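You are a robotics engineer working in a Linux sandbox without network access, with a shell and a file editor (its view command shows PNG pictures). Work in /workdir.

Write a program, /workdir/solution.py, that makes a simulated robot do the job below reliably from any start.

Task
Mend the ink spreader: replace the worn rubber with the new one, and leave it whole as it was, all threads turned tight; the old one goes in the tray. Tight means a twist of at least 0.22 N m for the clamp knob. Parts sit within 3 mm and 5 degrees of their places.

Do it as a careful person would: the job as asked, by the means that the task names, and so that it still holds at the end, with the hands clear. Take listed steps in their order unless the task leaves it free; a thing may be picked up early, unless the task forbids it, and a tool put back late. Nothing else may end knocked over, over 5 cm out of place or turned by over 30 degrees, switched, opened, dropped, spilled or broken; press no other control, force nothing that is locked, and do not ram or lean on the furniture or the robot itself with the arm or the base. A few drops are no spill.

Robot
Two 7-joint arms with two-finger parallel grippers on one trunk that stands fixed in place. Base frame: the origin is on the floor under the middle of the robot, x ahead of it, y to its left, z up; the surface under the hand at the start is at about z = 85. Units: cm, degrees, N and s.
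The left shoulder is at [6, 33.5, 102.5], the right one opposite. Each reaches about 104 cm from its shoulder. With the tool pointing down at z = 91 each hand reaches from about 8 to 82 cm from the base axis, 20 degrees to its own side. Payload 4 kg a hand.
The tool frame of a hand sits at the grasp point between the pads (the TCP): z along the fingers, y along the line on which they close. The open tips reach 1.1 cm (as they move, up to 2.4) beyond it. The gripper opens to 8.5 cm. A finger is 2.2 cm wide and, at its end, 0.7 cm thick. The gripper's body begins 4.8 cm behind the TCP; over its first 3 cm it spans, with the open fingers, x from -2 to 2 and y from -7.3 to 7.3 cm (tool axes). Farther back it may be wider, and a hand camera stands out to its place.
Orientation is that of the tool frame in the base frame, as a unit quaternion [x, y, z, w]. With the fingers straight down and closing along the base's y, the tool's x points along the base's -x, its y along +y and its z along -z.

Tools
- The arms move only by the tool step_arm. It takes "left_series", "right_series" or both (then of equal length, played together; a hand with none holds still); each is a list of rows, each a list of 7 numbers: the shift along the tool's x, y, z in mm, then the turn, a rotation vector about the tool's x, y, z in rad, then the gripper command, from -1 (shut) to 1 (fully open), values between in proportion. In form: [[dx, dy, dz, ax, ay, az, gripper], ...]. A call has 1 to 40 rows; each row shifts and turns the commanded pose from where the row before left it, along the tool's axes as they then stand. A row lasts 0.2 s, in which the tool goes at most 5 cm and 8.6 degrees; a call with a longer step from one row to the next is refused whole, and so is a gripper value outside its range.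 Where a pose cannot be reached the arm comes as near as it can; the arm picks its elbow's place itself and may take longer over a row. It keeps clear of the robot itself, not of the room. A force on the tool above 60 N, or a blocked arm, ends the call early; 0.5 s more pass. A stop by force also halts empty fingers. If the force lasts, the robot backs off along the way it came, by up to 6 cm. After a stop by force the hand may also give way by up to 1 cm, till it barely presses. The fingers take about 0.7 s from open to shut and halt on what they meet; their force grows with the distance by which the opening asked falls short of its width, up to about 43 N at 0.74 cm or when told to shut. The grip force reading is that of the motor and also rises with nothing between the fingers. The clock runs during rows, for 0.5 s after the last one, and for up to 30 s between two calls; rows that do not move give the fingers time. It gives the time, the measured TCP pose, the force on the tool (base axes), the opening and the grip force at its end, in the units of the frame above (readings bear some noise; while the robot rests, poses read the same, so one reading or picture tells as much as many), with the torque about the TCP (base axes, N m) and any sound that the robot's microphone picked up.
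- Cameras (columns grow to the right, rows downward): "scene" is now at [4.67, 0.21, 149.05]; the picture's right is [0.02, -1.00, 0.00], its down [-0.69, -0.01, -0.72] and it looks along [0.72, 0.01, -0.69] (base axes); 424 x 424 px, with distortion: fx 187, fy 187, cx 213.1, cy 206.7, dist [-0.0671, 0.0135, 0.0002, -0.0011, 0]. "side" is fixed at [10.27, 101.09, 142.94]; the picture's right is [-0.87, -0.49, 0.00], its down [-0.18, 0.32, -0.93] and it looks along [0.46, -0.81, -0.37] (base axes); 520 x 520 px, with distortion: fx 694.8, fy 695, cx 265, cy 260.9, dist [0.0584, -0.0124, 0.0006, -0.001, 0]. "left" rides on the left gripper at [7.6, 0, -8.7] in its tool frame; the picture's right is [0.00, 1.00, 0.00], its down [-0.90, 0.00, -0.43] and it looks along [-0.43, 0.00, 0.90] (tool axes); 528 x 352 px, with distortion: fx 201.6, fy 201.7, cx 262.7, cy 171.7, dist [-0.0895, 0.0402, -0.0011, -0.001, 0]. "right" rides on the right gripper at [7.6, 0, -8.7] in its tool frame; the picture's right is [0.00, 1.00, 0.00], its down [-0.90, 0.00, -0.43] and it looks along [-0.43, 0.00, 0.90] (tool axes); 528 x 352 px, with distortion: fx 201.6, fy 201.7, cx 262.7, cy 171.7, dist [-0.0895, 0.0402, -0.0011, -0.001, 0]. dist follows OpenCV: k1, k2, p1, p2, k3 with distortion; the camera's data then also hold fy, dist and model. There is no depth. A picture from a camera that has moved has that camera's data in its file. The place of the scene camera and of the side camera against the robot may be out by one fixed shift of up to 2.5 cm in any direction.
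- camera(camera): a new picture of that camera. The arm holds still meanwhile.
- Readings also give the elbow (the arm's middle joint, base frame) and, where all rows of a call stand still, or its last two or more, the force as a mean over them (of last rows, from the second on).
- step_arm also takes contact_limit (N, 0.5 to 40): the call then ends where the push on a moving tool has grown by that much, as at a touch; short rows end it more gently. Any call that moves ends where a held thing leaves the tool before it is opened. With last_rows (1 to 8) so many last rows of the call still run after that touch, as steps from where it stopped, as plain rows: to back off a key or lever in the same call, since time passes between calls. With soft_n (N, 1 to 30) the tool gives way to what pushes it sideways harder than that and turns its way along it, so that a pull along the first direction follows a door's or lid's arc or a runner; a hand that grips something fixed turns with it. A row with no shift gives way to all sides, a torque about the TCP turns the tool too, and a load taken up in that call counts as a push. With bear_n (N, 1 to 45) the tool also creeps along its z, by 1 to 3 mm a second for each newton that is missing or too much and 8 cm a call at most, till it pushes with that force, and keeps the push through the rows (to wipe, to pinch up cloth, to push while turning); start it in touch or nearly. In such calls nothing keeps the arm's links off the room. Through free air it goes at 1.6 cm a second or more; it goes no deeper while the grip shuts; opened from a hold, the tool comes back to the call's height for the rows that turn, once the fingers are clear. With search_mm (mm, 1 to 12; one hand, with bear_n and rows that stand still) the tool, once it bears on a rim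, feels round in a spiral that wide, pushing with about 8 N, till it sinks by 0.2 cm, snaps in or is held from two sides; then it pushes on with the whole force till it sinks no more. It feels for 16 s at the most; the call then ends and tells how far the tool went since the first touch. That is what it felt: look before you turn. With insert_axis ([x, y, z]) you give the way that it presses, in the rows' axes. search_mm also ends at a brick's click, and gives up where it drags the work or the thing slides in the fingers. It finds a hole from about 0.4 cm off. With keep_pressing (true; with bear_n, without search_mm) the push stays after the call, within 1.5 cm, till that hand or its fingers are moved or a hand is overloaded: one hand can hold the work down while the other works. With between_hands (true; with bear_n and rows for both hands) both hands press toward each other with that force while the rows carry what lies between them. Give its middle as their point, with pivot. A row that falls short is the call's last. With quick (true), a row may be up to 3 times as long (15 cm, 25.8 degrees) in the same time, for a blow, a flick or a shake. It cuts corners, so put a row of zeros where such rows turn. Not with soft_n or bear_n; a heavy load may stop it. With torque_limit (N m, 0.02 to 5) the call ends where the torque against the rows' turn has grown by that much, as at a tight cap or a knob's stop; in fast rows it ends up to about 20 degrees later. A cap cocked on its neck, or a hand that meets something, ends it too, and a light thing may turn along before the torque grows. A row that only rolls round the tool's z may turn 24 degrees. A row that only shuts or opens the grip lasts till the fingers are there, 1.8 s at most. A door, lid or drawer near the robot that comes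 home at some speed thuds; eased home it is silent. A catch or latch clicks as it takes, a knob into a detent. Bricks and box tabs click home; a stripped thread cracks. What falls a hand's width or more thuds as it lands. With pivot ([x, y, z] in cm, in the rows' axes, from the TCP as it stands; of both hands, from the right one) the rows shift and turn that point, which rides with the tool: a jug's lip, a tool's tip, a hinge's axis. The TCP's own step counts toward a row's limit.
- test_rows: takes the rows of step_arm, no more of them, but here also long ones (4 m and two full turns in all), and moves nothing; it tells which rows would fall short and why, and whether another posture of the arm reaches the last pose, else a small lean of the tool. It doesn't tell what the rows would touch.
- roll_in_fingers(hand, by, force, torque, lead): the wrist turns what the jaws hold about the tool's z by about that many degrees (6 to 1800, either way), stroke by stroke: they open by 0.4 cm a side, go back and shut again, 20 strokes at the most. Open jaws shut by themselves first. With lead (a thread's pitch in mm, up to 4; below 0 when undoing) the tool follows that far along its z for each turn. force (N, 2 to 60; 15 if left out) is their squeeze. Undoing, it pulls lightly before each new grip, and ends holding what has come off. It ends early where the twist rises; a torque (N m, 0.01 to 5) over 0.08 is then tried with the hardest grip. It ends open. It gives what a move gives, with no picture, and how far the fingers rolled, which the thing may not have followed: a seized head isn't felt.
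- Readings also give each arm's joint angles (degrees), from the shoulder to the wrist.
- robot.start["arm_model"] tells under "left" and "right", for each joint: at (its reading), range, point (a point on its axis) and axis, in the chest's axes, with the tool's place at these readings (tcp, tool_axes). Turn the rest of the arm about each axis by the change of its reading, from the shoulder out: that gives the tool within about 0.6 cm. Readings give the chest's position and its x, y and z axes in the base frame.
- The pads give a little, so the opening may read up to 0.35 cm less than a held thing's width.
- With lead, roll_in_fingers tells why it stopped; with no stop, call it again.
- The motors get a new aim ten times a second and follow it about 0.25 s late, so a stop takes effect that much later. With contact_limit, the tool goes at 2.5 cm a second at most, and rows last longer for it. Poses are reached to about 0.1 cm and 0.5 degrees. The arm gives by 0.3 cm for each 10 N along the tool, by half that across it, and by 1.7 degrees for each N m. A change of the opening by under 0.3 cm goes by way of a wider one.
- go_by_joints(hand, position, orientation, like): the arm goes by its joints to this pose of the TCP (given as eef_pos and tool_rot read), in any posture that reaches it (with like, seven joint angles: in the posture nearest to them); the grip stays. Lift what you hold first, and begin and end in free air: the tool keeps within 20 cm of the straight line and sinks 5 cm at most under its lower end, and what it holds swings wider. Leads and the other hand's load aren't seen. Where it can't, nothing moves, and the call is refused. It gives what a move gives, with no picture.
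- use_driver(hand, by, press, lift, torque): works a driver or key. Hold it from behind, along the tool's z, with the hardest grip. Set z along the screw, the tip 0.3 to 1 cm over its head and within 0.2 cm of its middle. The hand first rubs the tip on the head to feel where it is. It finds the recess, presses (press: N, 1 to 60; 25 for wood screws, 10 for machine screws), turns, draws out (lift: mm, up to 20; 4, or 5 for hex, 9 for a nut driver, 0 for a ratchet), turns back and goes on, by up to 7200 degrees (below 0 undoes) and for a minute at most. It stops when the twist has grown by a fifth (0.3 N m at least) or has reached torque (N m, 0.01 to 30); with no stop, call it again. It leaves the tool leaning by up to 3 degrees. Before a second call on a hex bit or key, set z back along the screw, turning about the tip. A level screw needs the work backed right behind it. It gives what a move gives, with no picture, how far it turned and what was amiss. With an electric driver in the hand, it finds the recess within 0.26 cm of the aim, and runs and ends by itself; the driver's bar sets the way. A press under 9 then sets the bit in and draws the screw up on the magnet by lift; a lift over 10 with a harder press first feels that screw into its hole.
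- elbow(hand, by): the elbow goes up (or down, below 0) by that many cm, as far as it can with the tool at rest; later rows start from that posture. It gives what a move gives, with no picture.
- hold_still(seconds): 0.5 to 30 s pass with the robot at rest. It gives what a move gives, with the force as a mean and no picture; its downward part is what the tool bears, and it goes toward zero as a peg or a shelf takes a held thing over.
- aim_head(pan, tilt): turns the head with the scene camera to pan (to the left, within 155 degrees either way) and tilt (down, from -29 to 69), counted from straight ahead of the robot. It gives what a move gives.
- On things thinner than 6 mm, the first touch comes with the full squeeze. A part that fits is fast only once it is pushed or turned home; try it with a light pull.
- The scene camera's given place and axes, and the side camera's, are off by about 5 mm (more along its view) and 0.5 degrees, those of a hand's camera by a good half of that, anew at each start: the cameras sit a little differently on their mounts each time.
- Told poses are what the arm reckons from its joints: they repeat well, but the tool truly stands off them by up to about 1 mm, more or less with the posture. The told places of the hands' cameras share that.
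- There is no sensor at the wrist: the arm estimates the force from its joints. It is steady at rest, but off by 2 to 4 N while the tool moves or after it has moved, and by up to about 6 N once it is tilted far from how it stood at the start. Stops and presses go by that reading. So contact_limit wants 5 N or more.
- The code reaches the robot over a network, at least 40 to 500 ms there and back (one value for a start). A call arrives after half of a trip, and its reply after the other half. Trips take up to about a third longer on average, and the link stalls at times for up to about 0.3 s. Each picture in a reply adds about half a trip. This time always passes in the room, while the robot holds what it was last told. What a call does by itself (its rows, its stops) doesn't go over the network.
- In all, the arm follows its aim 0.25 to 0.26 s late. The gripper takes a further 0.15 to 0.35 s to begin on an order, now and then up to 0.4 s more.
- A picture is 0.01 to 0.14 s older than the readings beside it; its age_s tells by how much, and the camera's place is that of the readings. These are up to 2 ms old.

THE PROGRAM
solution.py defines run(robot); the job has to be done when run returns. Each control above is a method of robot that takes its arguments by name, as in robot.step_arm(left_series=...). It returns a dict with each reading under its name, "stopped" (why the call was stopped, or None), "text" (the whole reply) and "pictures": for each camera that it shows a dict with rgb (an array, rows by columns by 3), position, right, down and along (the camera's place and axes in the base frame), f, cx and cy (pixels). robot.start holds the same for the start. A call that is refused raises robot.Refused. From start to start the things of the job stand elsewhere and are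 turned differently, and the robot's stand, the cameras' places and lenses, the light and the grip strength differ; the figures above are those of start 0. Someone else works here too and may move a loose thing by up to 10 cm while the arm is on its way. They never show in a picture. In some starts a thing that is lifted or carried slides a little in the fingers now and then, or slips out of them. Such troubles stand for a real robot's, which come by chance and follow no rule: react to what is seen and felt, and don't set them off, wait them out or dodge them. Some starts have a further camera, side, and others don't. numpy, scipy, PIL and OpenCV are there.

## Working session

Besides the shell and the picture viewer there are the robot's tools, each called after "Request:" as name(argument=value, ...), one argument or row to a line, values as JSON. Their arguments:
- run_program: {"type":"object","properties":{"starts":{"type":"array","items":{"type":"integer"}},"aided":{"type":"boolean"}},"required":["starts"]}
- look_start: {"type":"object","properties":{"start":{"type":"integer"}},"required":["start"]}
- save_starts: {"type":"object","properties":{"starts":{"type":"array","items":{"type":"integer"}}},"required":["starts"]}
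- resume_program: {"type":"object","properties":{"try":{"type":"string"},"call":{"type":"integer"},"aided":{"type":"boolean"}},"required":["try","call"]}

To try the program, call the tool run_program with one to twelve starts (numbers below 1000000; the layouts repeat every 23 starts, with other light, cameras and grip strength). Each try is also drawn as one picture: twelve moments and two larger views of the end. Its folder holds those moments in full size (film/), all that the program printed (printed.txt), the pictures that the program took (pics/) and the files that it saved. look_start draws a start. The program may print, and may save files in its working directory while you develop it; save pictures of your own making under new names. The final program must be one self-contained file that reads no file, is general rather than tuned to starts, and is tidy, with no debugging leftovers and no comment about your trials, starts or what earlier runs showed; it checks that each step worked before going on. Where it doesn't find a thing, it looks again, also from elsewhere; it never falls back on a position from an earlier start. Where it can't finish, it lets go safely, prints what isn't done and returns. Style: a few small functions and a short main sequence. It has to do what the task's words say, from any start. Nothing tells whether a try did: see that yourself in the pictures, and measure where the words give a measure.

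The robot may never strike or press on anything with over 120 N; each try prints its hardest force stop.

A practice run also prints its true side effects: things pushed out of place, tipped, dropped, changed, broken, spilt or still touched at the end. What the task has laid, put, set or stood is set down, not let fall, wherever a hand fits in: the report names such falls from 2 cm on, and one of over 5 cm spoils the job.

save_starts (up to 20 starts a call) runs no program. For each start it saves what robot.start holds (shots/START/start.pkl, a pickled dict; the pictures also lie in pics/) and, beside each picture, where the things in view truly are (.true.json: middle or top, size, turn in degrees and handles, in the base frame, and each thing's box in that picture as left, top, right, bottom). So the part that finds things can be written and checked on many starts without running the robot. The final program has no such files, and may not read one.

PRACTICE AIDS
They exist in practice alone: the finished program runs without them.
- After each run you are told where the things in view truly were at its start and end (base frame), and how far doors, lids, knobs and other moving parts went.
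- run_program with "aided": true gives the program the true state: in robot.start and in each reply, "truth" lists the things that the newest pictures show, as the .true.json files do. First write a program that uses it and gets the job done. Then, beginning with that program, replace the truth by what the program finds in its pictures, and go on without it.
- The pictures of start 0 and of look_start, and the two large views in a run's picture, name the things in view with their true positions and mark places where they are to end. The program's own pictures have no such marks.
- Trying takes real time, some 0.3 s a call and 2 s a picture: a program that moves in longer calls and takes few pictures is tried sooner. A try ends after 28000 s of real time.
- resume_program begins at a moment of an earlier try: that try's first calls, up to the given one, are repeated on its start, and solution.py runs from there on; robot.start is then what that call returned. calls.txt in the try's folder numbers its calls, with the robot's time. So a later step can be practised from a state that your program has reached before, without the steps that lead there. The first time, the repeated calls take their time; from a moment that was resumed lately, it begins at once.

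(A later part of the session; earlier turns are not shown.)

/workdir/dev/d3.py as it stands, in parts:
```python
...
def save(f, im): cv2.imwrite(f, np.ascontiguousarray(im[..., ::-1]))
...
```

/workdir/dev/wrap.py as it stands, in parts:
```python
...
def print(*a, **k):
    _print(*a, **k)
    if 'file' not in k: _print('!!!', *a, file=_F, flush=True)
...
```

```bash
cd /workdir; sed -n 720,1100p dev/sol.py
```

```text
                T, rating = self.inspect(part, guess, hand)
                if rating < 0.5 or not self.plausible(part, T):
                    break
                if apart(T, guess) < 1.5:
                    self.at[part] = T
                    return T
                guess = T
        raise Mishap(f'the {part.name} is nowhere to be seen')

    def tip_up(self, T):
        """Grip the toppled knob by the rim of its head, take it where there is room and tip it a quarter turn."""
        def merit(option):
            hand, tool = option
            return (min(self.room(KNOB, apply(tool, KNOB.fingers)), 0.3) - max(hand.span(tool) - hand.REACH, 0)
                    - max(abs(hand.azimuth(tool) - hand.middle) - 160, 0) - 0.2 * tool[2, 0] - 0.001 * hand.span(tool))

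        inverted = tilt_of(T) > 150
        azimuths = yaw_of(T) + np.arange(90, 450, 60) if inverted else [np.degrees(np.arctan2(T[1, 2], T[0, 2]))]
        tips = apply(T, np.array([0, 0, -0.65])) - [0, 0, 0.25 if inverted else 0.8]
        back = pose((0, 0, -tip_reach(KNOB.width)))
        hand, tool = max(((hand, downward(tips, azimuth, lean) @ back)
                          for hand, azimuth, lean in product(self.hands, azimuths, (-12, 0, 12))), key=merit)
        self.travel(self.use(hand), at_height(tool, self.cruise))
        hand.width = KNOB.width + 2
        hand.reach(pose((0, 0, 3)) @ tool)
        hand.lower(tool, 0.3)
        self.grip(hand, KNOB)
        hand.hold = np.linalg.inv(hand.tool) @ T
        hand.rise(self.cruise)
        spot = apply(self.at[PLATE], np.array([-9, 17 * hand.side, 5]))
        for lean in (0, 68):
            hand.reach(downward(spot, hand.home, lean) @ back, tolerance=0.5, step=1.3)
        hand.lower(at_height(hand.tool, self.board + 1), 2.2)
        self.release(hand, level((*spot[:2], self.board + KNOB.height)), gap=1.6)

    def straddle(self, part, goals=()):
        """Bring open fingers down on both sides of a part, with a hand that can take it on to the goals."""
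        T = self.locate(part, self.plan(part, [self.at[part], *goals])[0])
        if part is KNOB and tilt_of(T) > 15:
            self.tip_up(T)
            raise Mishap('the clamp knob had toppled over')
        hand, grasp = self.plan(part, [T, *goals])
        frame, grasp, rise = self.with_room(hand, part, grasp)
        above = pose((0, 0, part.grip_depth + 0.5 + rise))
        perched = part is KNOB and apart(T, self.at[BAR]) > 1 and T[2, 3] > self.board + KNOB.height + 0.5
        hand.askew = perched or tilt_of(T) > 3 or abs(grasp[1, 3]) > 2
        self.use(hand).width = part.width + 1.3
        hand.reach(at_height(frame @ above @ grasp, max(self.cruise, hand.tool[2, 3] - 3)), tolerance=0.5)
        hand.lower(frame @ above @ grasp, 0.4, step=0.5)
        seen, shares = fit([hand.look()], part, T)
        if shares[0] < (0.25 if hand.askew else 0.45) or apart(seen, T) > 0.5:
            raise Mishap(f'the {part.name} is no longer where it was seen')
        self.at[part], frame = seen, seen @ np.linalg.inv(T) @ frame
        hand.reach(frame @ above @ grasp)
        if hand.lower(frame @ grasp, 0.35) > 0.45 + 0.15 * (tilt_of(T) > 3):
            self.shun(hand)
            raise Mishap(f'the fingers met something beside the {part.name}')
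        hand.hold = np.linalg.inv(hand.tool) @ frame
        hand.hold[1, 3] = 0
        return hand

    def grip(self, hand, part):
        hand.open_to(0)
        if not hand.grips(part):
            self.shun(hand)
            raise Mishap(f'the fingers did not close on the {part.name}')
        hand.part = part
        self.bumps.clear()

    def fetch(self, part, goals=()):
        """Pick a part up, unless it is in a hand already, and lift it to carrying height."""
        hand = self.holder
        if hand is None:
            hand = self.straddle(part, goals)
            self.grip(hand, part)
            hand.askew |= hand.reading('opening') < part.width - 0.45
            self.wary &= hand.askew
        hand.move(self.aloft(part, hand.load) @ np.linalg.inv(hand.hold), step=0.5)
        hand.look()
        return hand

    def release(self, hand, place, gap=1.0):
        self.at[hand.part] = place
        hand.open_to(hand.part.width + gap)
        hand.rise(self.cruise)

    def tidy_hands(self):
        """After a mishap: note where a lost part fell, and lift empty fingers out of the way."""
        self.wary = True
        for hand in self.hands:
            if hand.part and not hand.grips(hand.part):
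                self.at[hand.part] = level((*hand.load[:2, 3], self.board + hand.part.height), yaw_of(hand.load))
                hand.part = None
            elif not hand.part and hand.width == 0:
                hand.open_to(min(hand.reading('opening') + 1.3, 8.5))
            if not hand.part:
                hand.rise(self.cruise)


# ---------------------------------------------------------------- the steps

def survey(bench):
    """Find the things, feel the spreader's height, and calibrate both hand cameras on the clamp bar."""
    for hand in bench.hands:
        bench.park(hand)
    bench.locate(TRAY)
    bench.locate(NEW)
    bar = bench.locate(BAR)
    hand = bench.use(bench.plan(KNOB, [bar])[0])
    height = hand.feel_top(bar @ KNOB_ON_BAR) - KNOB.height
    if abs(height - bar[2, 3]) > 1.2:
        raise Mishap('the clamp knob was not felt on the bar')
    bar = level((*bar[:2, 3], height), yaw_of(bar))
    bench.board = height - BAR.height - WORN.height - PLATE.height
    for looker in sorted(bench.hands, key=lambda other: other is not hand):
        views = []
        for turn, lean, rise in ((-90, 0, 1), (90, 0, 1), (0, 30, 0), (0, 0, 0)):
            place = (*bar[:2, 3], bench.cruise + rise)
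            bench.travel(bench.use(looker), downward(place, looker.home + turn * looker.side, lean))
            views.append(looker.look())
        mount, bar, error = calibrate(views, bar)
        if error > 0.8:
            raise Mishap(f'the {looker.name} camera could not be calibrated')
        looker.mount = mount
    ways = [bar @ level((0, 0, 0), turn) for turn in (0, 180)]
    bench.at[BAR] = bar = max(ways, key=lambda T: colour_match(views[-1], PLATE, T @ pose((1.8, 0, -1.9))))
    bench.at[KNOB] = bar @ KNOB_ON_BAR
    bench.at[WORN] = bar @ np.linalg.inv(BAR_ON_RUBBER)
    bench.at[PLATE] = bench.at[WORN] @ np.linalg.inv(RUBBER_ON_PLATE)
    bench.at[NEW] = at_height(bench.at[NEW], bench.at[WORN][2, 3])


def undo_knob(bench):
    """Unscrew the knob, if it is on the stud, and keep it in the hand."""
    if bench.holder or apart(bench.locate(KNOB), bench.at[BAR]) > 1:
        return
    hand = bench.straddle(KNOB)
    for _ in range(6):
        stop = hand.roll(-1, torque=0.8)
        bench.at[KNOB] = hand.load
        if 'come off' in stop and hand.grips(KNOB):
            hand.part, hand.width = KNOB, 0
            return
        if stop:
            break
    raise Mishap('the clamp knob does not come off')


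def lay_aside(bench, part):
    """Set a part down on the board beside the holder, clear of the other things."""
    def merit(T):
        overreach = max(hand.span(bench.aloft(part, T) @ np.linalg.inv(hand.hold)) - hand.REACH, 0)
        return min(bench.room(part, apply(at_height(T, bench.board), part.contour[:, :3])), 2) - overreach

    hand = bench.fetch(part)
    yaw = yaw_of(hand.load) + hand.home - hand.azimuth(hand.tool)
    yaw += 0 if part is KNOB else wrap(yaw_of(bench.at[PLATE]) - yaw, 180)
    side = hand.side if part is KNOB else -hand.side
    spots = [(-9, y * side) for y in ((17, -17, 0) if part is KNOB else (14, -14))] + [(-0.5, 24), (-0.5, -24)]
    goal = max((level(apply(bench.at[PLATE], np.array([x, y, part.height - PLATE.height])), yaw) for x, y in spots),
               key=merit)
    hand.bring(bench.aloft(part, goal))
    on_edge = hand.reading('opening') < 0.75 * part.width
    hand.set_down(goal @ pose(rotvec=(0, -30 * on_edge * np.sign(goal[0, 0]), 0)) @ pose((0, 0, -0.5 * hand.askew)))
    bench.release(hand, goal)
    if apart(bench.locate(part, hand), goal) > 5:
        raise Mishap(f'the {part.name} did not stay where it was laid')


def fetch_squarely(bench, part, goal):
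    """A part that could only be had by an end or at a slant is first laid flat where there is room."""
    for _ in range(3):
        hand = bench.fetch(part, [goal(bench.at[part])])
        if not hand.askew:
            return hand
        lay_aside(bench, part)
    raise Mishap(f'the {part.name} could not be gripped squarely')


def scrap_worn_rubber(bench):
    """The fingers can't open deep in the tray, so they hold the rubber by its upper edge and let go just inside."""
    def inside(T):
        return (np.abs(change(bench.at[TRAY], T)[:2]) < 2.5).all() and T[2, 3] < bench.at[TRAY][2, 3] - 0.3

    def aligned(tray, T):
        return level(tray[:3, 3], yaw_of(T) + wrap(yaw_of(tray) - yaw_of(T), 180))

    if not bench.holder and inside(bench.locate(WORN)):
        return
    hand = fetch_squarely(bench, WORN, lambda T: aligned(bench.at[TRAY], T))
    for back, along in ((7.5, 2), (7.5, 9), (7.5, -5), (14, 2)):
        toward_camera = hand.tool[:3, 0] * [1, 1, 0]
        beside = pose(along * toward_camera - [back, 0, 0]) @ bench.aloft(WORN, aligned(bench.at[TRAY], hand.load))
        tray, rating = search(hand.bring(beside), TRAY, at_height(bench.at[TRAY], bench.board + TRAY.height), 12)
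        if rating > 0.55:
            break
    else:
        raise Mishap('the tray is not to be seen')
    bench.at[TRAY], goal = tray, aligned(tray, hand.load)
    seen, shares = fit([hand.bring(bench.aloft(WORN, goal))], TRAY, tray)
    if shares[0] < 0.3 or apart(seen, tray) > 0.6:
        raise Mishap('the tray is no longer where it was seen')
    tool = goal @ np.linalg.inv(hand.hold)
    tips = tool[2, 3] + tip_reach(WORN.width) * tool[2, 2] - abs(tool[2, 0])
    if hand.lower(pose((0, 0, tray[2, 3] - 0.65 - tips)) @ tool, 0.3) > 0.3:
        raise Mishap('the worn rubber met the rim of the tray')
    bench.release(hand, at_height(goal, bench.board + 0.4 + WORN.height), gap=0.6)
    if not inside(bench.locate(WORN, hand)):
        raise Mishap('the worn rubber does not lie in the tray')


def seat(bench, part, base, place):
    """Put a strip over the stud and the pins, feeling round for them if it doesn't go down at once."""
    def goal_from(T):
        goal = bench.at[base] @ place
        return goal @ level((0, 0, 0), 180 * round((yaw_of(T) - yaw_of(goal)) / 180) if part is BAR else 0)

    if not bench.holder and apart(bench.at[part], bench.at[base]) > 15:
        bench.locate(base, bench.plan(part, [bench.at[part], goal_from(bench.at[part])])[0])
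    hand = fetch_squarely(bench, part, goal_from)
    goal = goal_from(hand.load)
    for nudge in NUDGES:
        aim = nudged(goal, nudge)
        seen, shares = fit([hand.bring(bench.aloft(part, aim))], base, bench.at[base])
        if shares[0] < 0.3 or apart(seen, bench.at[base]) > 0.8:
            break
        hand.reach(bench.aloft(part, aim) @ np.linalg.inv(hand.hold), tolerance=0.07)
        if hand.set_down(aim) < 0.7:
            bench.release(hand, goal)
            found = bench.locate(part, hand)
            if np.abs(change(goal_from(found), found) / [0.4, 0.4, 0.4, 3, 3, 3]).max() > 1:
                raise Mishap(f'the {part.name} does not lie in its place')
            return
    lay_aside(bench, part)
    raise Mishap(f'the {part.name} did not go over the pins')


def catches(hand):
    """Press the knob on the stud, give it half a turn and try it with a light pull; undo the turn if it is loose."""
    def half_turn(way):
        axis = -way * hand.hold[:3, 2]
        hand.play([np.r_[PITCH / 2 * axis, 180 * axis] / 22] * 22, pivot=hand.hold[:3, 3].tolist())

    hand.move(pose((0, 0, -0.15)) @ hand.tool)
    half_turn(1)
    pressed = hand.tool
    hand.move(pose((0, 0, 0.6)) @ pressed, step=0.15)
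    if hand.tool[2, 3] - pressed[2, 3] > 0.28:
        half_turn(-1)
        return False
    hand.move(pose((0, 0, -0.45)) @ hand.tool, step=0.15)
    return True


def start_knob(bench):
    hand = fetch_squarely(bench, KNOB, lambda T: T)
    top = bench.board + PLATE.height + STUD + KNOB.height - 0.05
    yaw = yaw_of(hand.load) + hand.middle + 90 - hand.azimuth(hand.tool)
    for nudge in NUDGES:
        view = hand.bring(bench.aloft(KNOB, level(bench.at[BAR][:3, 3], yaw)))
        bar, shares = fit([view], BAR, bench.at[BAR])
        if shares.mean() < 0.35 or apart(bar, bench.at[BAR]) > 0.8:
            break
        aim = nudged(level((*(bar if shares.min() > 0.6 else bench.at[BAR])[:2, 3], top), yaw), nudge)
        hand.reach(bench.aloft(KNOB, aim) @ np.linalg.inv(hand.hold), tolerance=0.07)
        if not 0.3 < hand.lower(pose((0, 0, -1)) @ aim @ np.linalg.inv(hand.hold), 0, step=0.2) < 2:
            break
        hand.hold = np.linalg.inv(hand.tool) @ at_height(hand.load, top)
        if catches(hand):
            return bench.release(hand, hand.load, gap=1.3)
    lay_aside(bench, KNOB)
    bench.locate(BAR, hand)
    raise Mishap('the clamp knob did not catch its thread')


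def tighten_knob(bench):
    """Turn the knob home; it is tight when a fresh grip hardly turns it any more and it has run down to the bar."""
    hand = bench.straddle(KNOB)
    for _ in range(7):
        stop = hand.roll(1, TORQUE)
        bench.at[KNOB] = hand.load
        if 'twist' in stop and hand.reply['fingers rolled'] < 45:
            break
    else:
        raise Mishap('the clamp knob does not get tight')
    hand.rise(bench.cruise)
    home = bench.at[BAR] @ KNOB_ON_BAR
    if abs(hand.feel_top(home) - home[2, 3]) > 0.4:
        raise Mishap('the clamp knob does not sit on the bar')


def take_knob_off(bench):
    undo_knob(bench)
    lay_aside(bench, KNOB)


def put_knob_on(bench):
    undo_knob(bench)
    start_knob(bench)
    tighten_knob(bench)


STEPS = (
    ('find the parts', survey),
    ('take the clamp knob off', take_knob_off),
    ('take the clamp bar off', lambda bench: lay_aside(bench, BAR)),
    ('put the worn rubber in the tray', scrap_worn_rubber),
    ('fit the new rubber', lambda bench: seat(bench, NEW, PLATE, RUBBER_ON_PLATE)),
    ('fit the clamp bar', lambda bench: seat(bench, BAR, NEW, BAR_ON_RUBBER)),
    ('screw the clamp knob on tight', put_knob_on),
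)


def persist(bench, step, tries=10):
    for _ in range(tries):
        try:
            step(bench)
            return True
        except (Mishap, bench.robot.Refused) as mishap:
            print(f'Trouble: {mishap}.')
            bench.tidy_hands()
    return False


def let_go(bench):
    if bench.holder:
        lay_aside(bench, bench.holder.part)
    for hand in bench.hands:
        bench.park(hand)


def run(robot):
    bench = Bench(robot)
    for done, (_, step) in enumerate(STEPS):
        if not persist(bench, step):
            print('Not done:', '; '.join(name for name, _ in STEPS[done:]) + '.')
            break
    else:
        print('The spreader is mended.')
    persist(bench, let_go)
```

Request:
run_program(
  starts=[201,202,203,204,205,206],
)

```text
start 201: the program ran to its end; ended at 733 s after 200 calls; force stops 0; side effects: none; picture: runs/027_start201/film.png
truly, at the start (base frame, cm): new rubber middle [72.0, -23.0, 87.4], turned -90.0 degrees; clamp bar middle [62.0, 1.0, 88.4], turned -90.0 degrees; clamp knob middle [62.0, 1.0, 90.2], turned -90.0 degrees; worn rubber middle [60.8, 1.0, 87.4], turned -90.0 degrees; tray top [73.5, 25.0, 86.6], turned -90.0 degrees; spreader holder middle [64.7, 1.0, 87.9], turned -90.0 degrees; tray middle [73.5, 25.0, 87.4], turned -90.0 degrees
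truly, at the end (base frame, cm): new rubber middle [60.7, 1.1, 87.4], turned -90.0 degrees; clamp bar middle [61.9, 1.1, 88.4], turned -90.0 degrees; clamp knob middle [62.0, 1.0, 90.2], turned -150.0 degrees; worn rubber middle [73.4, 24.9, 87.0], turned -90.0 degrees; tray top [73.5, 25.0, 86.6], turned -90.0 degrees; small squeegee middle [53.7, 57.0, 88.4], turned -90.0 degrees; front panel of the first station middle [42.7, -68.2, 85.0], its own corners [[38.8, -52.5, 85.0], [38.4, -82.5, 85.0], [49.0, -84.9, 85.0], [50.2, -53.1, 85.0]], 100% lying open; middle panel of the first station middle [58.9, -69.7, 85.0], its own corners [[55.0, -54.2, 85.0], [54.7, -84.0, 85.0], [65.1, -86.0, 85.0], [66.4, -55.0, 85.0]], 100% lying open; sample screen middle [72.5, 57.0, 86.3], turned -90.0 degrees; tray middle [73.5, 25.0, 87.4], turned -90.0 degrees; first near register stop middle [19.2, -69.6, 84.3], slid to 0.0 (shut -4.0, open 4.0); back panel of the first station middle [74.6, -70.2, 85.0], its own corners [[70.6, -54.8, 85.0], [70.3, -84.4, 85.0], [80.8, -86.1, 85.0], [81.7, -55.7, 85.0]], 100% lying open
truly, parts that move: first near register stop slides from -40 (shut) to 40 (open) mm: 0 at the start, 0 to 0 on the way, 0 at the end
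The spreader is mended.

start 202: the program ran to its end; ended at 700 s after 189 calls; force stops 0; side effects: none; picture: runs/027_start202/film.png
truly, at the start (base frame, cm): new rubber middle [72.0, -18.0, 87.4], turned -90.0 degrees; clamp bar middle [62.0, 6.0, 88.4], turned -90.0 degrees; clamp knob middle [62.0, 6.0, 90.2], turned -90.0 degrees; worn rubber middle [60.8, 6.0, 87.4], turned -90.0 degrees; tray top [73.5, 30.0, 86.6], turned -90.0 degrees; spreader holder middle [64.7, 6.0, 87.9], turned -90.0 degrees; spreader parts board middle [65.0, 6.0, 86.0], turned -90.0 degrees; tray middle [73.5, 30.0, 87.4], turned -90.0 degrees
truly, at the end (base frame, cm): new rubber middle [60.8, 5.9, 87.4], turned -90.0 degrees; clamp bar middle [62.0, 5.9, 88.4], turned -90.0 degrees; clamp knob middle [62.0, 5.9, 90.2], turned -153.0 degrees; worn rubber middle [73.5, 29.9, 87.0], turned -90.0 degrees; tray top [73.5, 30.0, 86.6], turned -90.0 degrees; small squeegee middle [53.7, 62.0, 88.4], turned -90.0 degrees; front panel of the first station middle [42.7, -63.2, 85.0], its own corners [[38.8, -47.5, 85.0], [38.4, -77.5, 85.0], [49.0, -79.9, 85.0], [50.2, -48.1, 85.0]], 100% lying open; middle panel of the first station middle [58.9, -64.7, 85.0], its own corners [[55.0, -49.2, 85.0], [54.7, -79.0, 85.0], [65.1, -81.0, 85.0], [66.4, -50.0, 85.0]], 100% lying open; tray middle [73.5, 30.0, 87.4], turned -90.0 degrees; sample screen middle [72.5, 62.0, 86.3], turned -90.0 degrees; first near wing screw middle [18.8, -64.6, 87.5], turned to 0.0 degrees (shut 0.0, open 180.0); first near register stop middle [19.2, -64.6, 84.3], slid to 0.0 (shut -4.0, open 4.0); back panel of the first station middle [74.6, -65.2, 85.0], its own corners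 [[70.6, -49.8, 85.0], [70.3, -79.4, 85.0], [80.8, -81.1, 85.0], [81.7, -50.7, 85.0]], 100% lying open
truly, parts that move: first near wing screw turns from 0 (shut) to 180 (open) degrees: 0 at the start, 0 to 0 on the way, 0 at the end; first near register stop slides from -40 (shut) to 40 (open) mm: 0 at the start, 0 to 0 on the way, 0 at the end
The spreader is mended.

start 203: the program ran to its end; ended at 726 s after 187 calls; force stops 0; side effects: none; picture: runs/027_start203/film.png
truly, at the start (base frame, cm): new rubber middle [72.0, -23.0, 87.4], turned -90.0 degrees; clamp bar middle [62.0, 1.0, 88.4], turned -90.0 degrees; clamp knob middle [62.0, 1.0, 90.2], turned -90.0 degrees; worn rubber middle [60.8, 1.0, 87.4], turned -90.0 degrees; tray top [73.5, 25.0, 86.6], turned -90.0 degrees; spreader holder middle [64.7, 1.0, 87.9], turned -90.0 degrees; spreader parts board middle [65.0, 1.0, 86.0], turned -90.0 degrees; tray middle [73.5, 25.0, 87.4], turned -90.0 degrees
truly, at the end (base frame, cm): new rubber middle [60.8, 0.9, 87.4], turned -89.0 degrees; clamp bar middle [62.0, 0.9, 88.4], turned -90.0 degrees; clamp knob middle [62.0, 1.0, 90.2], turned -150.0 degrees; worn rubber middle [73.6, 25.0, 87.0], turned -90.0 degrees; tray top [73.5, 25.0, 86.6], turned -90.0 degrees; small squeegee middle [53.7, 57.0, 88.4], turned -90.0 degrees; front panel of the first station middle [42.7, -68.2, 85.0], its own corners [[38.8, -52.5, 85.0], [38.4, -82.5, 85.0], [49.0, -84.9, 85.0], [50.2, -53.1, 85.0]], 100% lying open; middle panel of the first station middle [58.9, -69.7, 85.0], its own corners [[55.0, -54.2, 85.0], [54.7, -84.0, 85.0], [65.1, -86.0, 85.0], [66.4, -55.0, 85.0]], 100% lying open; sample screen middle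 [72.5, 57.0, 86.3], turned -90.0 degrees; tray middle [73.5, 25.0, 87.4], turned -90.0 degrees; first near register stop middle [19.2, -69.6, 84.3], slid to 0.0 (shut -4.0, open 4.0); back panel of the first station middle [74.6, -70.2, 85.0], its own corners [[70.6, -54.8, 85.0], [70.3, -84.4, 85.0], [80.8, -86.1, 85.0], [81.7, -55.7, 85.0]], 100% lying open
truly, parts that move: first near register stop slides from -40 (shut) to 40 (open) mm: 0 at the start, 0 to 0 on the way, 0 at the end
The spreader is mended.

start 204: the program ran to its end; ended at 761 s after 211 calls; force stops 0; side effects: none; picture: runs/027_start204/film.png
truly, at the start (base frame, cm): new rubber middle [72.0, -23.0, 87.4], turned -90.0 degrees; clamp bar middle [62.0, 1.0, 88.4], turned -90.0 degrees; clamp knob middle [62.0, 1.0, 90.2], turned -90.0 degrees; worn rubber middle [60.8, 1.0, 87.4], turned -90.0 degrees; tray top [73.5, 25.0, 86.6], turned -90.0 degrees; spreader holder middle [64.7, 1.0, 87.9], turned -90.0 degrees; spreader parts board middle [65.0, 1.0, 86.0], turned -90.0 degrees; tray middle [73.5, 25.0, 87.4], turned -90.0 degrees
truly, at the end (base frame, cm): new rubber middle [60.8, 0.9, 87.4], turned -90.0 degrees; clamp bar middle [62.0, 1.0, 88.4], turned -90.0 degrees; clamp knob middle [62.0, 0.9, 90.2], turned -149.0 degrees; worn rubber middle [73.5, 24.9, 87.0], turned -90.0 degrees; tray top [73.5, 25.0, 86.6], turned -90.0 degrees; small squeegee middle [53.7, 57.0, 88.4], turned -90.0 degrees; front panel of the first station middle [42.7, -68.2, 85.0], its own corners [[38.8, -52.5, 85.0], [38.4, -82.5, 85.0], [49.0, -84.9, 85.0], [50.2, -53.1, 85.0]], 100% lying open; sample screen middle [72.5, 57.0, 86.3], turned -90.0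 degrees; middle panel of the first station middle [58.9, -69.7, 85.0], its own corners [[55.0, -54.2, 85.0], [54.7, -84.0, 85.0], [65.1, -86.0, 85.0], [66.4, -55.0, 85.0]], 100% lying open; tray middle [73.5, 25.0, 87.4], turned -90.0 degrees; first near register stop middle [19.2, -69.6, 84.3], slid to 0.0 (shut -4.0, open 4.0); back panel of the first station middle [74.6, -70.2, 85.0], its own corners [[70.6, -54.8, 85.0], [70.3, -84.4, 85.0], [80.8, -86.1, 85.0], [81.7, -55.7, 85.0]], 100% lying open
truly, parts that move: first near register stop slides from -40 (shut) to 40 (open) mm: 0 at the start, 0 to 0 on the way, 0 at the end
Trouble: the worn rubber slipped out of the fingers.
The spreader is mended.

start 205: the program ran to its end; ended at 848 s after 216 calls; force stops 0; side effects: none; picture: runs/027_start205/film.png
truly, at the start (base frame, cm): new rubber middle [72.0, -33.0, 87.4], turned -90.0 degrees; clamp bar middle [62.0, -9.0, 88.4], turned -90.0 degrees; clamp knob middle [62.0, -9.0, 90.2], turned -90.0 degrees; worn rubber middle [60.8, -9.0, 87.4], turned -90.0 degrees; tray top [73.5, 15.0, 86.6], turned -90.0 degrees; spreader holder middle [64.7, -9.0, 87.9], turned -90.0 degrees; spreader parts board middle [65.0, -9.0, 86.0], turned -90.0 degrees
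truly, at the end (base frame, cm): new rubber middle [60.7, -9.1, 87.4], turned -90.0 degrees; clamp bar middle [61.9, -9.1, 88.4], turned -90.0 degrees; clamp knob middle [61.9, -9.1, 90.2], turned -126.0 degrees; worn rubber middle [73.5, 14.9, 87.0], turned -89.0 degrees; tray top [73.5, 15.0, 86.6], turned -90.0 degrees; small squeegee middle [53.7, 47.0, 88.4], turned -90.0 degrees; sample screen middle [72.5, 47.0, 86.3], turned -90.0 degrees; front panel of the first station middle [42.7, -78.2, 85.0], its own corners [[38.8, -62.4, 85.0], [38.4, -92.5, 85.0], [49.0, -94.9, 85.0], [50.2, -63.0, 85.0]], 100% lying open; middle panel of the first station middle [59.0, -79.7, 85.0], its own corners [[55.0, -64.1, 85.0], [54.7, -94.0, 85.0], [65.1, -96.0, 85.0], [66.4, -65.0, 85.0]], 100% lying open; tray middle [73.5, 15.0, 87.4], turned -90.0 degrees
Trouble: the clamp bar is no longer where it was seen.
The spreader is mended.

start 206: the program ran to its end; ended at 708 s after 190 calls; force stops 0; side effects: none; picture: runs/027_start206/film.png
truly, at the start (base frame, cm): new rubber middle [72.0, -18.0, 87.4], turned -90.0 degrees; clamp bar middle [62.0, 6.0, 88.4], turned -90.0 degrees; clamp knob middle [62.0, 6.0, 90.2], turned -90.0 degrees; worn rubber middle [60.8, 6.0, 87.4], turned -90.0 degrees; tray top [73.5, 30.0, 86.6], turned -90.0 degrees
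truly, at the end (base frame, cm): new rubber middle [60.8, 6.0, 87.4], turned -90.0 degrees; clamp bar middle [62.0, 5.9, 88.4], turned -90.0 degrees; clamp knob middle [62.0, 6.0, 90.2], turned -149.0 degrees; worn rubber middle [73.6, 30.0, 87.0], turned -90.0 degrees; tray top [73.6, 30.0, 86.6], turned -90.0 degrees; small squeegee middle [53.7, 62.0, 88.4], turned -90.0 degrees; front panel of the first station middle [42.7, -63.2, 85.0], its own corners [[38.8, -47.4, 85.0], [38.4, -77.5, 85.0], [49.0, -79.9, 85.0], [50.2, -48.0, 85.0]], 100% lying open; middle panel of the first station middle [59.0, -64.7, 85.0], its own corners [[55.0, -49.1, 85.0], [54.7, -79.0, 85.0], [65.1, -81.0, 85.0], [66.4, -50.0, 85.0]], 100% lying open; tray middle [73.6, 30.0, 87.4], turned -90.0 degrees; sample screen middle [72.5, 62.0, 86.3], turned -90.0 degrees; first near wing screw middle [18.8, -64.6, 87.5], turned to 0.0 degrees (shut 0.0, open 180.0); first near register stop middle [19.3, -64.6, 84.3], slid to 0.0 (shut -4.0, open 4.0); back panel of the first station middle [74.6, -65.1, 85.0], its own corners [[70.6, -49.8, 85.0], [70.3, -79.4, 85.0], [80.8, -81.1, 85.0], [81.7, -50.7, 85.0]], 100% lying open
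truly, parts that move: first near wing screw turns from 0 (shut) to 180 (open) degrees: 0 at the start, 0 to 0 on the way, 0 at the end; first near register stop slides from -40 (shut) to 40 (open) mm: 0 at the start, 0 to 0 on the way, 0 at the end
The spreader is mended.
```

View /workdir/runs/027_start204/film.png

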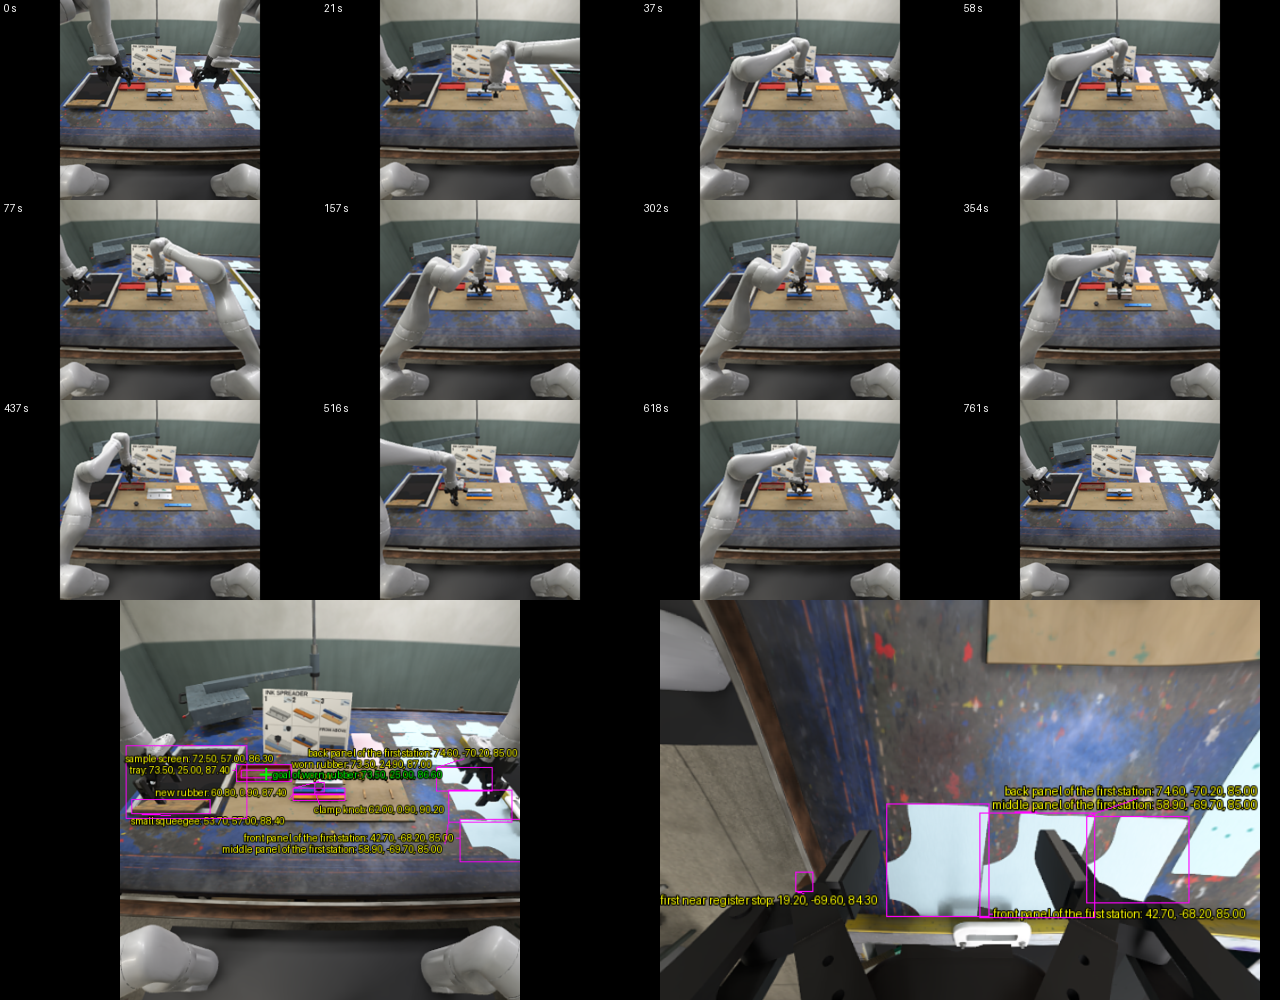

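Request:
run_program(
  starts=[207,208,209,210,211,212],
)

```text
start 207: the program ran to its end; ended at 731 s after 195 calls; force stops 0; side effects: none; picture: runs/028_start207/film.png
truly, at the start (base frame, cm): new rubber middle [72.0, -23.0, 87.4], turned -90.0 degrees; clamp bar middle [62.0, 1.0, 88.4], turned -90.0 degrees; clamp knob middle [62.0, 1.0, 90.2], turned -90.0 degrees; worn rubber middle [60.8, 1.0, 87.4], turned -90.0 degrees; tray top [73.5, 25.0, 86.6], turned -90.0 degrees; spreader holder middle [64.7, 1.0, 87.9], turned -90.0 degrees; spreader parts board middle [65.0, 1.0, 86.0], turned -90.0 degrees
truly, at the end (base frame, cm): new rubber middle [60.8, 0.9, 87.4], turned -90.0 degrees; clamp bar middle [62.0, 0.9, 88.4], turned -89.0 degrees; clamp knob middle [62.0, 1.0, 90.2], turned -150.0 degrees; worn rubber middle [73.6, 24.8, 87.0], turned -90.0 degrees; tray top [73.6, 25.0, 86.6], turned -90.0 degrees; small squeegee middle [53.7, 57.0, 88.4], turned -90.0 degrees; front panel of the first station middle [42.7, -68.2, 85.0], its own corners [[38.8, -52.5, 85.0], [38.4, -82.5, 85.0], [49.0, -84.9, 85.0], [50.2, -53.1, 85.0]], 100% lying open; middle panel of the first station middle [58.9, -69.7, 85.0], its own corners [[55.0, -54.2, 85.0], [54.7, -84.0, 85.0], [65.1, -86.0, 85.0], [66.4, -55.0, 85.0]], 100% lying open; sample screen middle [72.5, 57.0, 86.3], turned -90.0 degrees; tray middle [73.6, 25.0, 87.4], turned -90.0 degrees; first near register stop middle [19.2, -69.6, 84.3], slid to 0.0 (shut -4.0, open 4.0); back panel of the first station middle [74.6, -70.2, 85.0], its own corners [[70.6, -54.8, 85.0], [70.3, -84.4, 85.0], [80.8, -86.1, 85.0], [81.7, -55.7, 85.0]], 100% lying open
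truly, parts that move: first near register stop slides from -40 (shut) to 40 (open) mm: 0 at the start, 0 to 0 on the way, 0 at the end
The spreader is mended.

start 208: the program ran to its end; ended at 732 s after 212 calls; force stops 0; side effects: none; picture: runs/028_start208/film.png
truly, at the start (base frame, cm): new rubber middle [72.0, -23.0, 87.4], turned -90.0 degrees; clamp bar middle [62.0, 1.0, 88.4], turned -90.0 degrees; clamp knob middle [62.0, 1.0, 90.2], turned -90.0 degrees; worn rubber middle [60.8, 1.0, 87.4], turned -90.0 degrees; tray top [73.5, 25.0, 86.6], turned -90.0 degrees; spreader holder middle [64.7, 1.0, 87.9], turned -90.0 degrees; spreader parts board middle [65.0, 1.0, 86.0], turned -90.0 degrees
truly, at the end (base frame, cm): new rubber middle [60.8, 1.0, 87.4], turned -90.0 degrees; clamp bar middle [62.0, 1.0, 88.4], turned -90.0 degrees; clamp knob middle [62.0, 1.0, 90.2], turned -147.0 degrees; worn rubber middle [73.5, 25.0, 87.0], turned -90.0 degrees; tray top [73.5, 25.0, 86.6], turned -90.0 degrees; small squeegee middle [53.7, 57.0, 88.4], turned -90.0 degrees; front panel of the first station middle [42.7, -68.2, 85.0], its own corners [[38.8, -52.4, 85.0], [38.4, -82.5, 85.0], [49.0, -84.9, 85.0], [50.2, -53.0, 85.0]], 100% lying open; middle panel of the first station middle [59.0, -69.7, 85.0], its own corners [[55.0, -54.1, 85.0], [54.7, -84.0, 85.0], [65.1, -86.0, 85.0], [66.4, -55.0, 85.0]], 100% lying open; sample screen middle [72.5, 57.0, 86.3], turned -90.0 degrees; tray middle [73.5, 25.0, 87.4], turned -90.0 degrees; first near register stop middle [19.3, -69.6, 84.3], slid to 0.0 (shut -4.0, open 4.0); back panel of the first station middle [74.6, -70.1, 85.0], its own corners [[70.6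, -54.8, 85.0], [70.3, -84.4, 85.0], [80.8, -86.1, 85.0], [81.7, -55.7, 85.0]], 100% lying open
truly, parts that move: first near register stop slides from -40 (shut) to 40 (open) mm: 0 at the start, 0 to 0 on the way, 0 at the end
The spreader is mended.

start 209: the program ran to its end; ended at 901 s after 265 calls; force stops 0; side effects: none; picture: runs/028_start209/film.png
truly, at the start (base frame, cm): new rubber middle [72.0, -18.0, 87.4], turned -90.0 degrees; clamp bar middle [62.0, 6.0, 88.4], turned -90.0 degrees; clamp knob middle [62.0, 6.0, 90.2], turned -90.0 degrees; worn rubber middle [60.8, 6.0, 87.4], turned -90.0 degrees; tray top [73.5, 30.0, 86.6], turned -90.0 degrees; spreader holder middle [64.7, 6.0, 87.9], turned -90.0 degrees; spreader parts board middle [65.0, 6.0, 86.0], turned -90.0 degrees
truly, at the end (base frame, cm): new rubber middle [60.7, 6.0, 87.4], turned -90.0 degrees; clamp bar middle [61.9, 6.0, 88.4], turned -90.0 degrees; clamp knob middle [62.0, 6.0, 90.2], turned -148.0 degrees; worn rubber middle [73.5, 29.9, 87.0], turned -90.0 degrees; tray top [73.5, 30.0, 86.6], turned -90.0 degrees; small squeegee middle [53.7, 62.0, 88.4], turned -90.0 degrees; front panel of the first station middle [42.7, -63.2, 85.0], its own corners [[38.8, -47.5, 85.0], [38.4, -77.5, 85.0], [49.0, -79.9, 85.0], [50.2, -48.1, 85.0]], 100% lying open; middle panel of the first station middle [58.9, -64.7, 85.0], its own corners [[55.0, -49.2, 85.0], [54.7, -79.0, 85.0], [65.1, -81.0, 85.0], [66.4, -50.0, 85.0]], 100% lying open; tray middle [73.5, 30.0, 87.4], turned -90.0 degrees; sample screen middle [72.5, 62.0, 86.3], turned -90.0 degrees; first near wing screw middle [18.8, -64.6, 87.5], turned to 0.0 degrees (shut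 0.0, open 180.0); first near register stop middle [19.2, -64.6, 84.3], slid to 0.0 (shut -4.0, open 4.0); back panel of the first station middle [74.6, -65.2, 85.0], its own corners [[70.6, -49.8, 85.0], [70.3, -79.4, 85.0], [80.8, -81.1, 85.0], [81.7, -50.7, 85.0]], 100% lying open
truly, parts that move: first near wing screw turns from 0 (shut) to 180 (open) degrees: 0 at the start, 0 to 0 on the way, 0 at the end; first near register stop slides from -40 (shut) to 40 (open) mm: 0 at the start, 0 to 0 on the way, 0 at the end
Trouble: the clamp bar slipped out of the fingers.
The spreader is mended.

start 210: the program ran to its end; ended at 869 s after 227 calls; force stops 0; side effects: none; picture: runs/028_start210/film.png
truly, at the start (base frame, cm): new rubber middle [72.0, -28.0, 87.4], turned -90.0 degrees; clamp bar middle [62.0, -4.0, 88.4], turned -90.0 degrees; clamp knob middle [62.0, -4.0, 90.2], turned -90.0 degrees; worn rubber middle [60.8, -4.0, 87.4], turned -90.0 degrees; tray top [73.5, 20.0, 86.6], turned -90.0 degrees; spreader holder middle [64.7, -4.0, 87.9], turned -90.0 degrees; tray middle [73.5, 20.0, 87.4], turned -90.0 degrees; spreader parts board middle [65.0, -4.0, 86.0], turned -90.0 degrees; small squeegee middle [53.7, 52.0, 88.4], turned -90.0 degrees
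truly, at the end (base frame, cm): new rubber middle [60.8, -4.0, 87.4], turned -90.0 degrees; clamp bar middle [62.0, -4.1, 88.4], turned -90.0 degrees; clamp knob middle [62.0, -4.0, 90.2], turned -113.0 degrees; worn rubber middle [73.4, 20.1, 87.0], turned -90.0 degrees; tray top [73.5, 20.0, 86.6], turned -90.0 degrees; small squeegee middle [53.7, 52.0, 88.4], turned -90.0 degrees; sample screen middle [72.5, 52.0, 86.3], turned -90.0 degrees; front panel of the first station middle [42.7, -73.2, 85.0], its own corners [[38.8, -57.4, 85.0], [38.4, -87.5, 85.0], [49.0, -89.9, 85.0], [50.2, -58.0, 85.0]], 100% lying open; middle panel of the first station middle [59.0, -74.7, 85.0], its own corners [[55.0, -59.1, 85.0], [54.7, -89.0, 85.0], [65.1, -91.0, 85.0], [66.4, -60.0, 85.0]], 100% lying open; tray middle [73.5, 20.0, 87.4], turned -90.0 degrees
Trouble: the clamp bar is no longer where it was seen.
The spreader is mended.

start 211: the program ran to its end; ended at 768 s after 212 calls; force stops 0; side effects: none; picture: runs/028_start211/film.png
truly, at the start (base frame, cm): new rubber middle [72.0, -18.0, 87.4], turned -90.0 degrees; clamp bar middle [62.0, 6.0, 88.4], turned -90.0 degrees; clamp knob middle [62.0, 6.0, 90.2], turned -90.0 degrees; worn rubber middle [60.8, 6.0, 87.4], turned -90.0 degrees; tray top [73.5, 30.0, 86.6], turned -90.0 degrees; spreader holder middle [64.7, 6.0, 87.9], turned -90.0 degrees; spreader parts board middle [65.0, 6.0, 86.0], turned -90.0 degrees; tray middle [73.5, 30.0, 87.4], turned -90.0 degrees
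truly, at the end (base frame, cm): new rubber middle [60.8, 6.0, 87.4], turned -90.0 degrees; clamp bar middle [62.0, 6.1, 88.4], turned -89.0 degrees; clamp knob middle [62.0, 6.0, 90.2], turned -152.0 degrees; worn rubber middle [73.3, 30.1, 87.0], turned -89.0 degrees; tray top [73.4, 30.0, 86.6], turned -90.0 degrees; small squeegee middle [53.7, 62.0, 88.4], turned -90.0 degrees; front panel of the first station middle [42.7, -63.2, 85.0], its own corners [[38.8, -47.5, 85.0], [38.4, -77.5, 85.0], [49.0, -79.9, 85.0], [50.2, -48.1, 85.0]], 100% lying open; middle panel of the first station middle [58.9, -64.7, 85.0], its own corners [[55.0, -49.2, 85.0], [54.7, -79.0, 85.0], [65.1, -81.0, 85.0], [66.4, -50.0, 85.0]], 100% lying open; tray middle [73.4, 30.0, 87.4], turned -90.0 degrees; sample screen middle [72.5, 62.0, 86.3], turned -90.0 degrees; first near wing screw middle [18.8, -64.6, 87.5], turned to 0.0 degrees (shut 0.0, open 180.0); first near register stop middle [19.2, -64.6, 84.3], slid to 0.0 (shut -4.0, open 4.0); back panel of the first station middle [74.6, -65.2, 85.0], its own corners [[70.6, -49.8, 85.0], [70.3, -79.4, 85.0], [80.8, -81.1, 85.0], [81.7, -50.7, 85.0]], 100% lying open
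truly, parts that move: first near register stop slides from -40 (shut) to 40 (open) mm: 0 at the start, 0 to 0 on the way, 0 at the end; first near wing screw turns from 0 (shut) to 180 (open) degrees: 0 at the start, 0 to 0 on the way, 0 at the end
Trouble: the clamp bar is no longer where it was seen.
The spreader is mended.

start 212: the program ran to its end; ended at 749 s after 202 calls; force stops 0; side effects: none; picture: runs/028_start212/film.png
truly, at the start (base frame, cm): new rubber middle [72.0, -13.0, 87.4], turned -90.0 degrees; clamp bar middle [62.0, 11.0, 88.4], turned -90.0 degrees; clamp knob middle [62.0, 11.0, 90.2], turned -90.0 degrees; worn rubber middle [60.8, 11.0, 87.4], turned -90.0 degrees; tray top [73.5, 35.0, 86.6], turned -90.0 degrees; spreader holder middle [64.7, 11.0, 87.9], turned -90.0 degrees; spreader parts board middle [65.0, 11.0, 86.0], turned -90.0 degrees
truly, at the end (base frame, cm): new rubber middle [60.8, 11.0, 87.4], turned -90.0 degrees; clamp bar middle [62.0, 11.0, 88.4], turned -89.0 degrees; clamp knob middle [62.0, 11.0, 90.2], turned -158.0 degrees; worn rubber middle [73.5, 35.0, 87.0], turned -90.0 degrees; tray top [73.5, 35.0, 86.6], turned -90.0 degrees; front panel of the first station middle [42.7, -58.2, 85.0], its own corners [[38.8, -42.5, 85.0], [38.4, -72.5, 85.0], [49.0, -74.9, 85.0], [50.2, -43.1, 85.0]], 100% lying open; middle panel of the first station middle [58.9, -59.7, 85.0], its own corners [[55.0, -44.2, 85.0], [54.7, -74.0, 85.0], [65.1, -76.0, 85.0], [66.4, -45.0, 85.0]], 100% lying open; small squeegee middle [53.7, 67.0, 88.4], turned -90.0 degrees; tray middle [73.5, 35.0, 87.4], turned -90.0 degrees; first near wing screw middle [18.8, -59.6, 87.5], turned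 to 0.0 degrees (shut 0.0, open 180.0); first near register stop middle [19.2, -59.6, 84.3], slid to 0.0 (shut -4.0, open 4.0); back panel of the first station middle [74.6, -60.2, 85.0], its own corners [[70.6, -44.8, 85.0], [70.3, -74.4, 85.0], [80.8, -76.1, 85.0], [81.7, -45.7, 85.0]], 100% lying open; sample screen middle [72.5, 67.0, 86.3], turned -90.0 degrees; spreader holder middle [64.7, 11.0, 87.9], turned -90.0 degrees; spreader parts board middle [65.0, 11.0, 86.0], turned -90.0 degrees
truly, parts that move: first near wing screw turns from 0 (shut) to 180 (open) degrees: 0 at the start, 0 to 0 on the way, 0 at the end; first near register stop slides from -40 (shut) to 40 (open) mm: 0 at the start, 0 to 0 on the way, 0 at the end
The spreader is mended.
```

```bash
cd /workdir; cmp solution.py dev/sol.py && echo same; ls runs/028_start210 | head; ls runs/028_start210/pics | head -80 | tr '\n' ' '; echo; for r in runs/027_start20? runs/028_start2??; do echo "== $r"; grep -n -i "roll_in" $r/calls.txt | tail -3 | cut -c1-330; done
```

```text
same
calls.txt
film
film.png
pics
printed.txt
solution.py
000_left.json 000_left.png 000_right.json 000_right.png 000_scene.json 000_scene.png 000_side.json 000_side.png 005_left.json 005_left.png 008_left.json 008_left.png 012_right.json 012_right.png 014_right.json 014_right.png 017_right.json 017_right.png 019_right.json 019_right.png 022_right.json 022_right.png 030_right.json 030_right.png 033_right.json 033_right.png 035_right.json 035_right.png 038_right.json 038_right.png 042_left.json 042_left.png 045_left.json 045_left.png 047_left.json 047_left.png 050_left.json 050_left.png 054_right.json 054_right.png 057_right.json 057_right.png 060_right.json 060_right.png 072_right.json 072_right.png 075_right.json 075_right.png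 080_right.json 080_right.png 082_right.json 082_right.png 085_right.json 085_right.png 091_right.json 091_right.png 093_right.json 093_right.png 099_right.json 099_right.png 101_right.json 101_right.png 104_left.json 104_left.png 107_left.json 107_left.png 113_left.json 113_left.png 116_left.json 116_left.png 118_left.json 118_left.png 124_left.json 124_left.png 127_right.json 127_right.png 129_right.json 129_right.png 132_right.json 132_right.png 
== runs/027_start201
192:192 651.3 s roll_in_fingers
193:193 707.2 s roll_in_fingers
194:194 720.1 s roll_in_fingers
== runs/027_start202
181:181 620.8 s roll_in_fingers
182:182 676.9 s roll_in_fingers
183:183 689.6 s roll_in_fingers
== runs/027_start203
179:179 644.6 s roll_in_fingers
180:180 700.4 s roll_in_fingers
181:181 713.2 s roll_in_fingers
== runs/027_start204
203:203 680.7 s roll_in_fingers
204:204 736.7 s roll_in_fingers
205:205 749.2 s roll_in_fingers
== runs/027_start205
208:208 778.8 s roll_in_fingers
209:209 820.3 s roll_in_fingers
210:210 832.5 s roll_in_fingers
== runs/027_start206
182:182 628.1 s roll_in_fingers
183:183 683.7 s roll_in_fingers
184:184 696.4 s roll_in_fingers
== runs/028_start207
187:187 649.8 s roll_in_fingers
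188:188 706.0 s roll_in_fingers
189:189 718.9 s roll_in_fingers
== runs/028_start208
204:204 651.1 s roll_in_fingers
205:205 707.5 s roll_in_fingers
206:206 719.9 s roll_in_fingers
== runs/028_start209
257:257 820.7 s roll_in_fingers
258:258 877.4 s roll_in_fingers
259:259 889.8 s roll_in_fingers
== runs/028_start210
219:219 797.9 s roll_in_fingers
220:220 840.3 s roll_in_fingers
221:221 853.4 s roll_in_fingers
== runs/028_start211
204:204 687.6 s roll_in_fingers
205:205 744.6 s roll_in_fingers
206:206 757.4 s roll_in_fingers
== runs/028_start212
194:194 668.1 s roll_in_fingers
195:195 724.2 s roll_in_fingers
196:196 737.1 s roll_in_fingers
```

```bash
cd /workdir; python3 - <<'E'
from PIL import Image, ImageDraw
import glob,os
for r in ('027_start205','028_start210','028_start211'):
    fs=sorted(f for f in glob.glob(f'runs/{r}/pics/*.png') if 125<int(os.path.basename(f)[:3])<200)
    W=8; w,h=198,132
    im=Image.new('RGB',(W*w,h*((len(fs)+W-1)//W)))
    for i,f in enumerate(fs):
        t=Image.open(f).convert('RGB').resize((w,h)); ImageDraw.Draw(t).text((2,2),os.path.basename(f)[:-4],fill=(255,255,0))
        im.paste(t,((i%W)*w,(i//W)*h))
    im.save(f'dev/sheet_{r}.png'); print(r,len(fs),im.size)
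ims=[Image.open(f'dev/sheet_{r}.png') for r in ('027_start205','028_start210','028_start211')]
H=sum(i.size[1]+10 for i in ims); o=Image.new('RGB',(ims[0].size[0],H),(255,255,255)); y=0
for i in ims: o.paste(i,(0,y)); y+=i.size[1]+10
o.save('dev/sheet_all.png')
E
```

```text
027_start205 22 (1584, 396)
028_start210 21 (1584, 396)
028_start211 21 (1584, 396)
```

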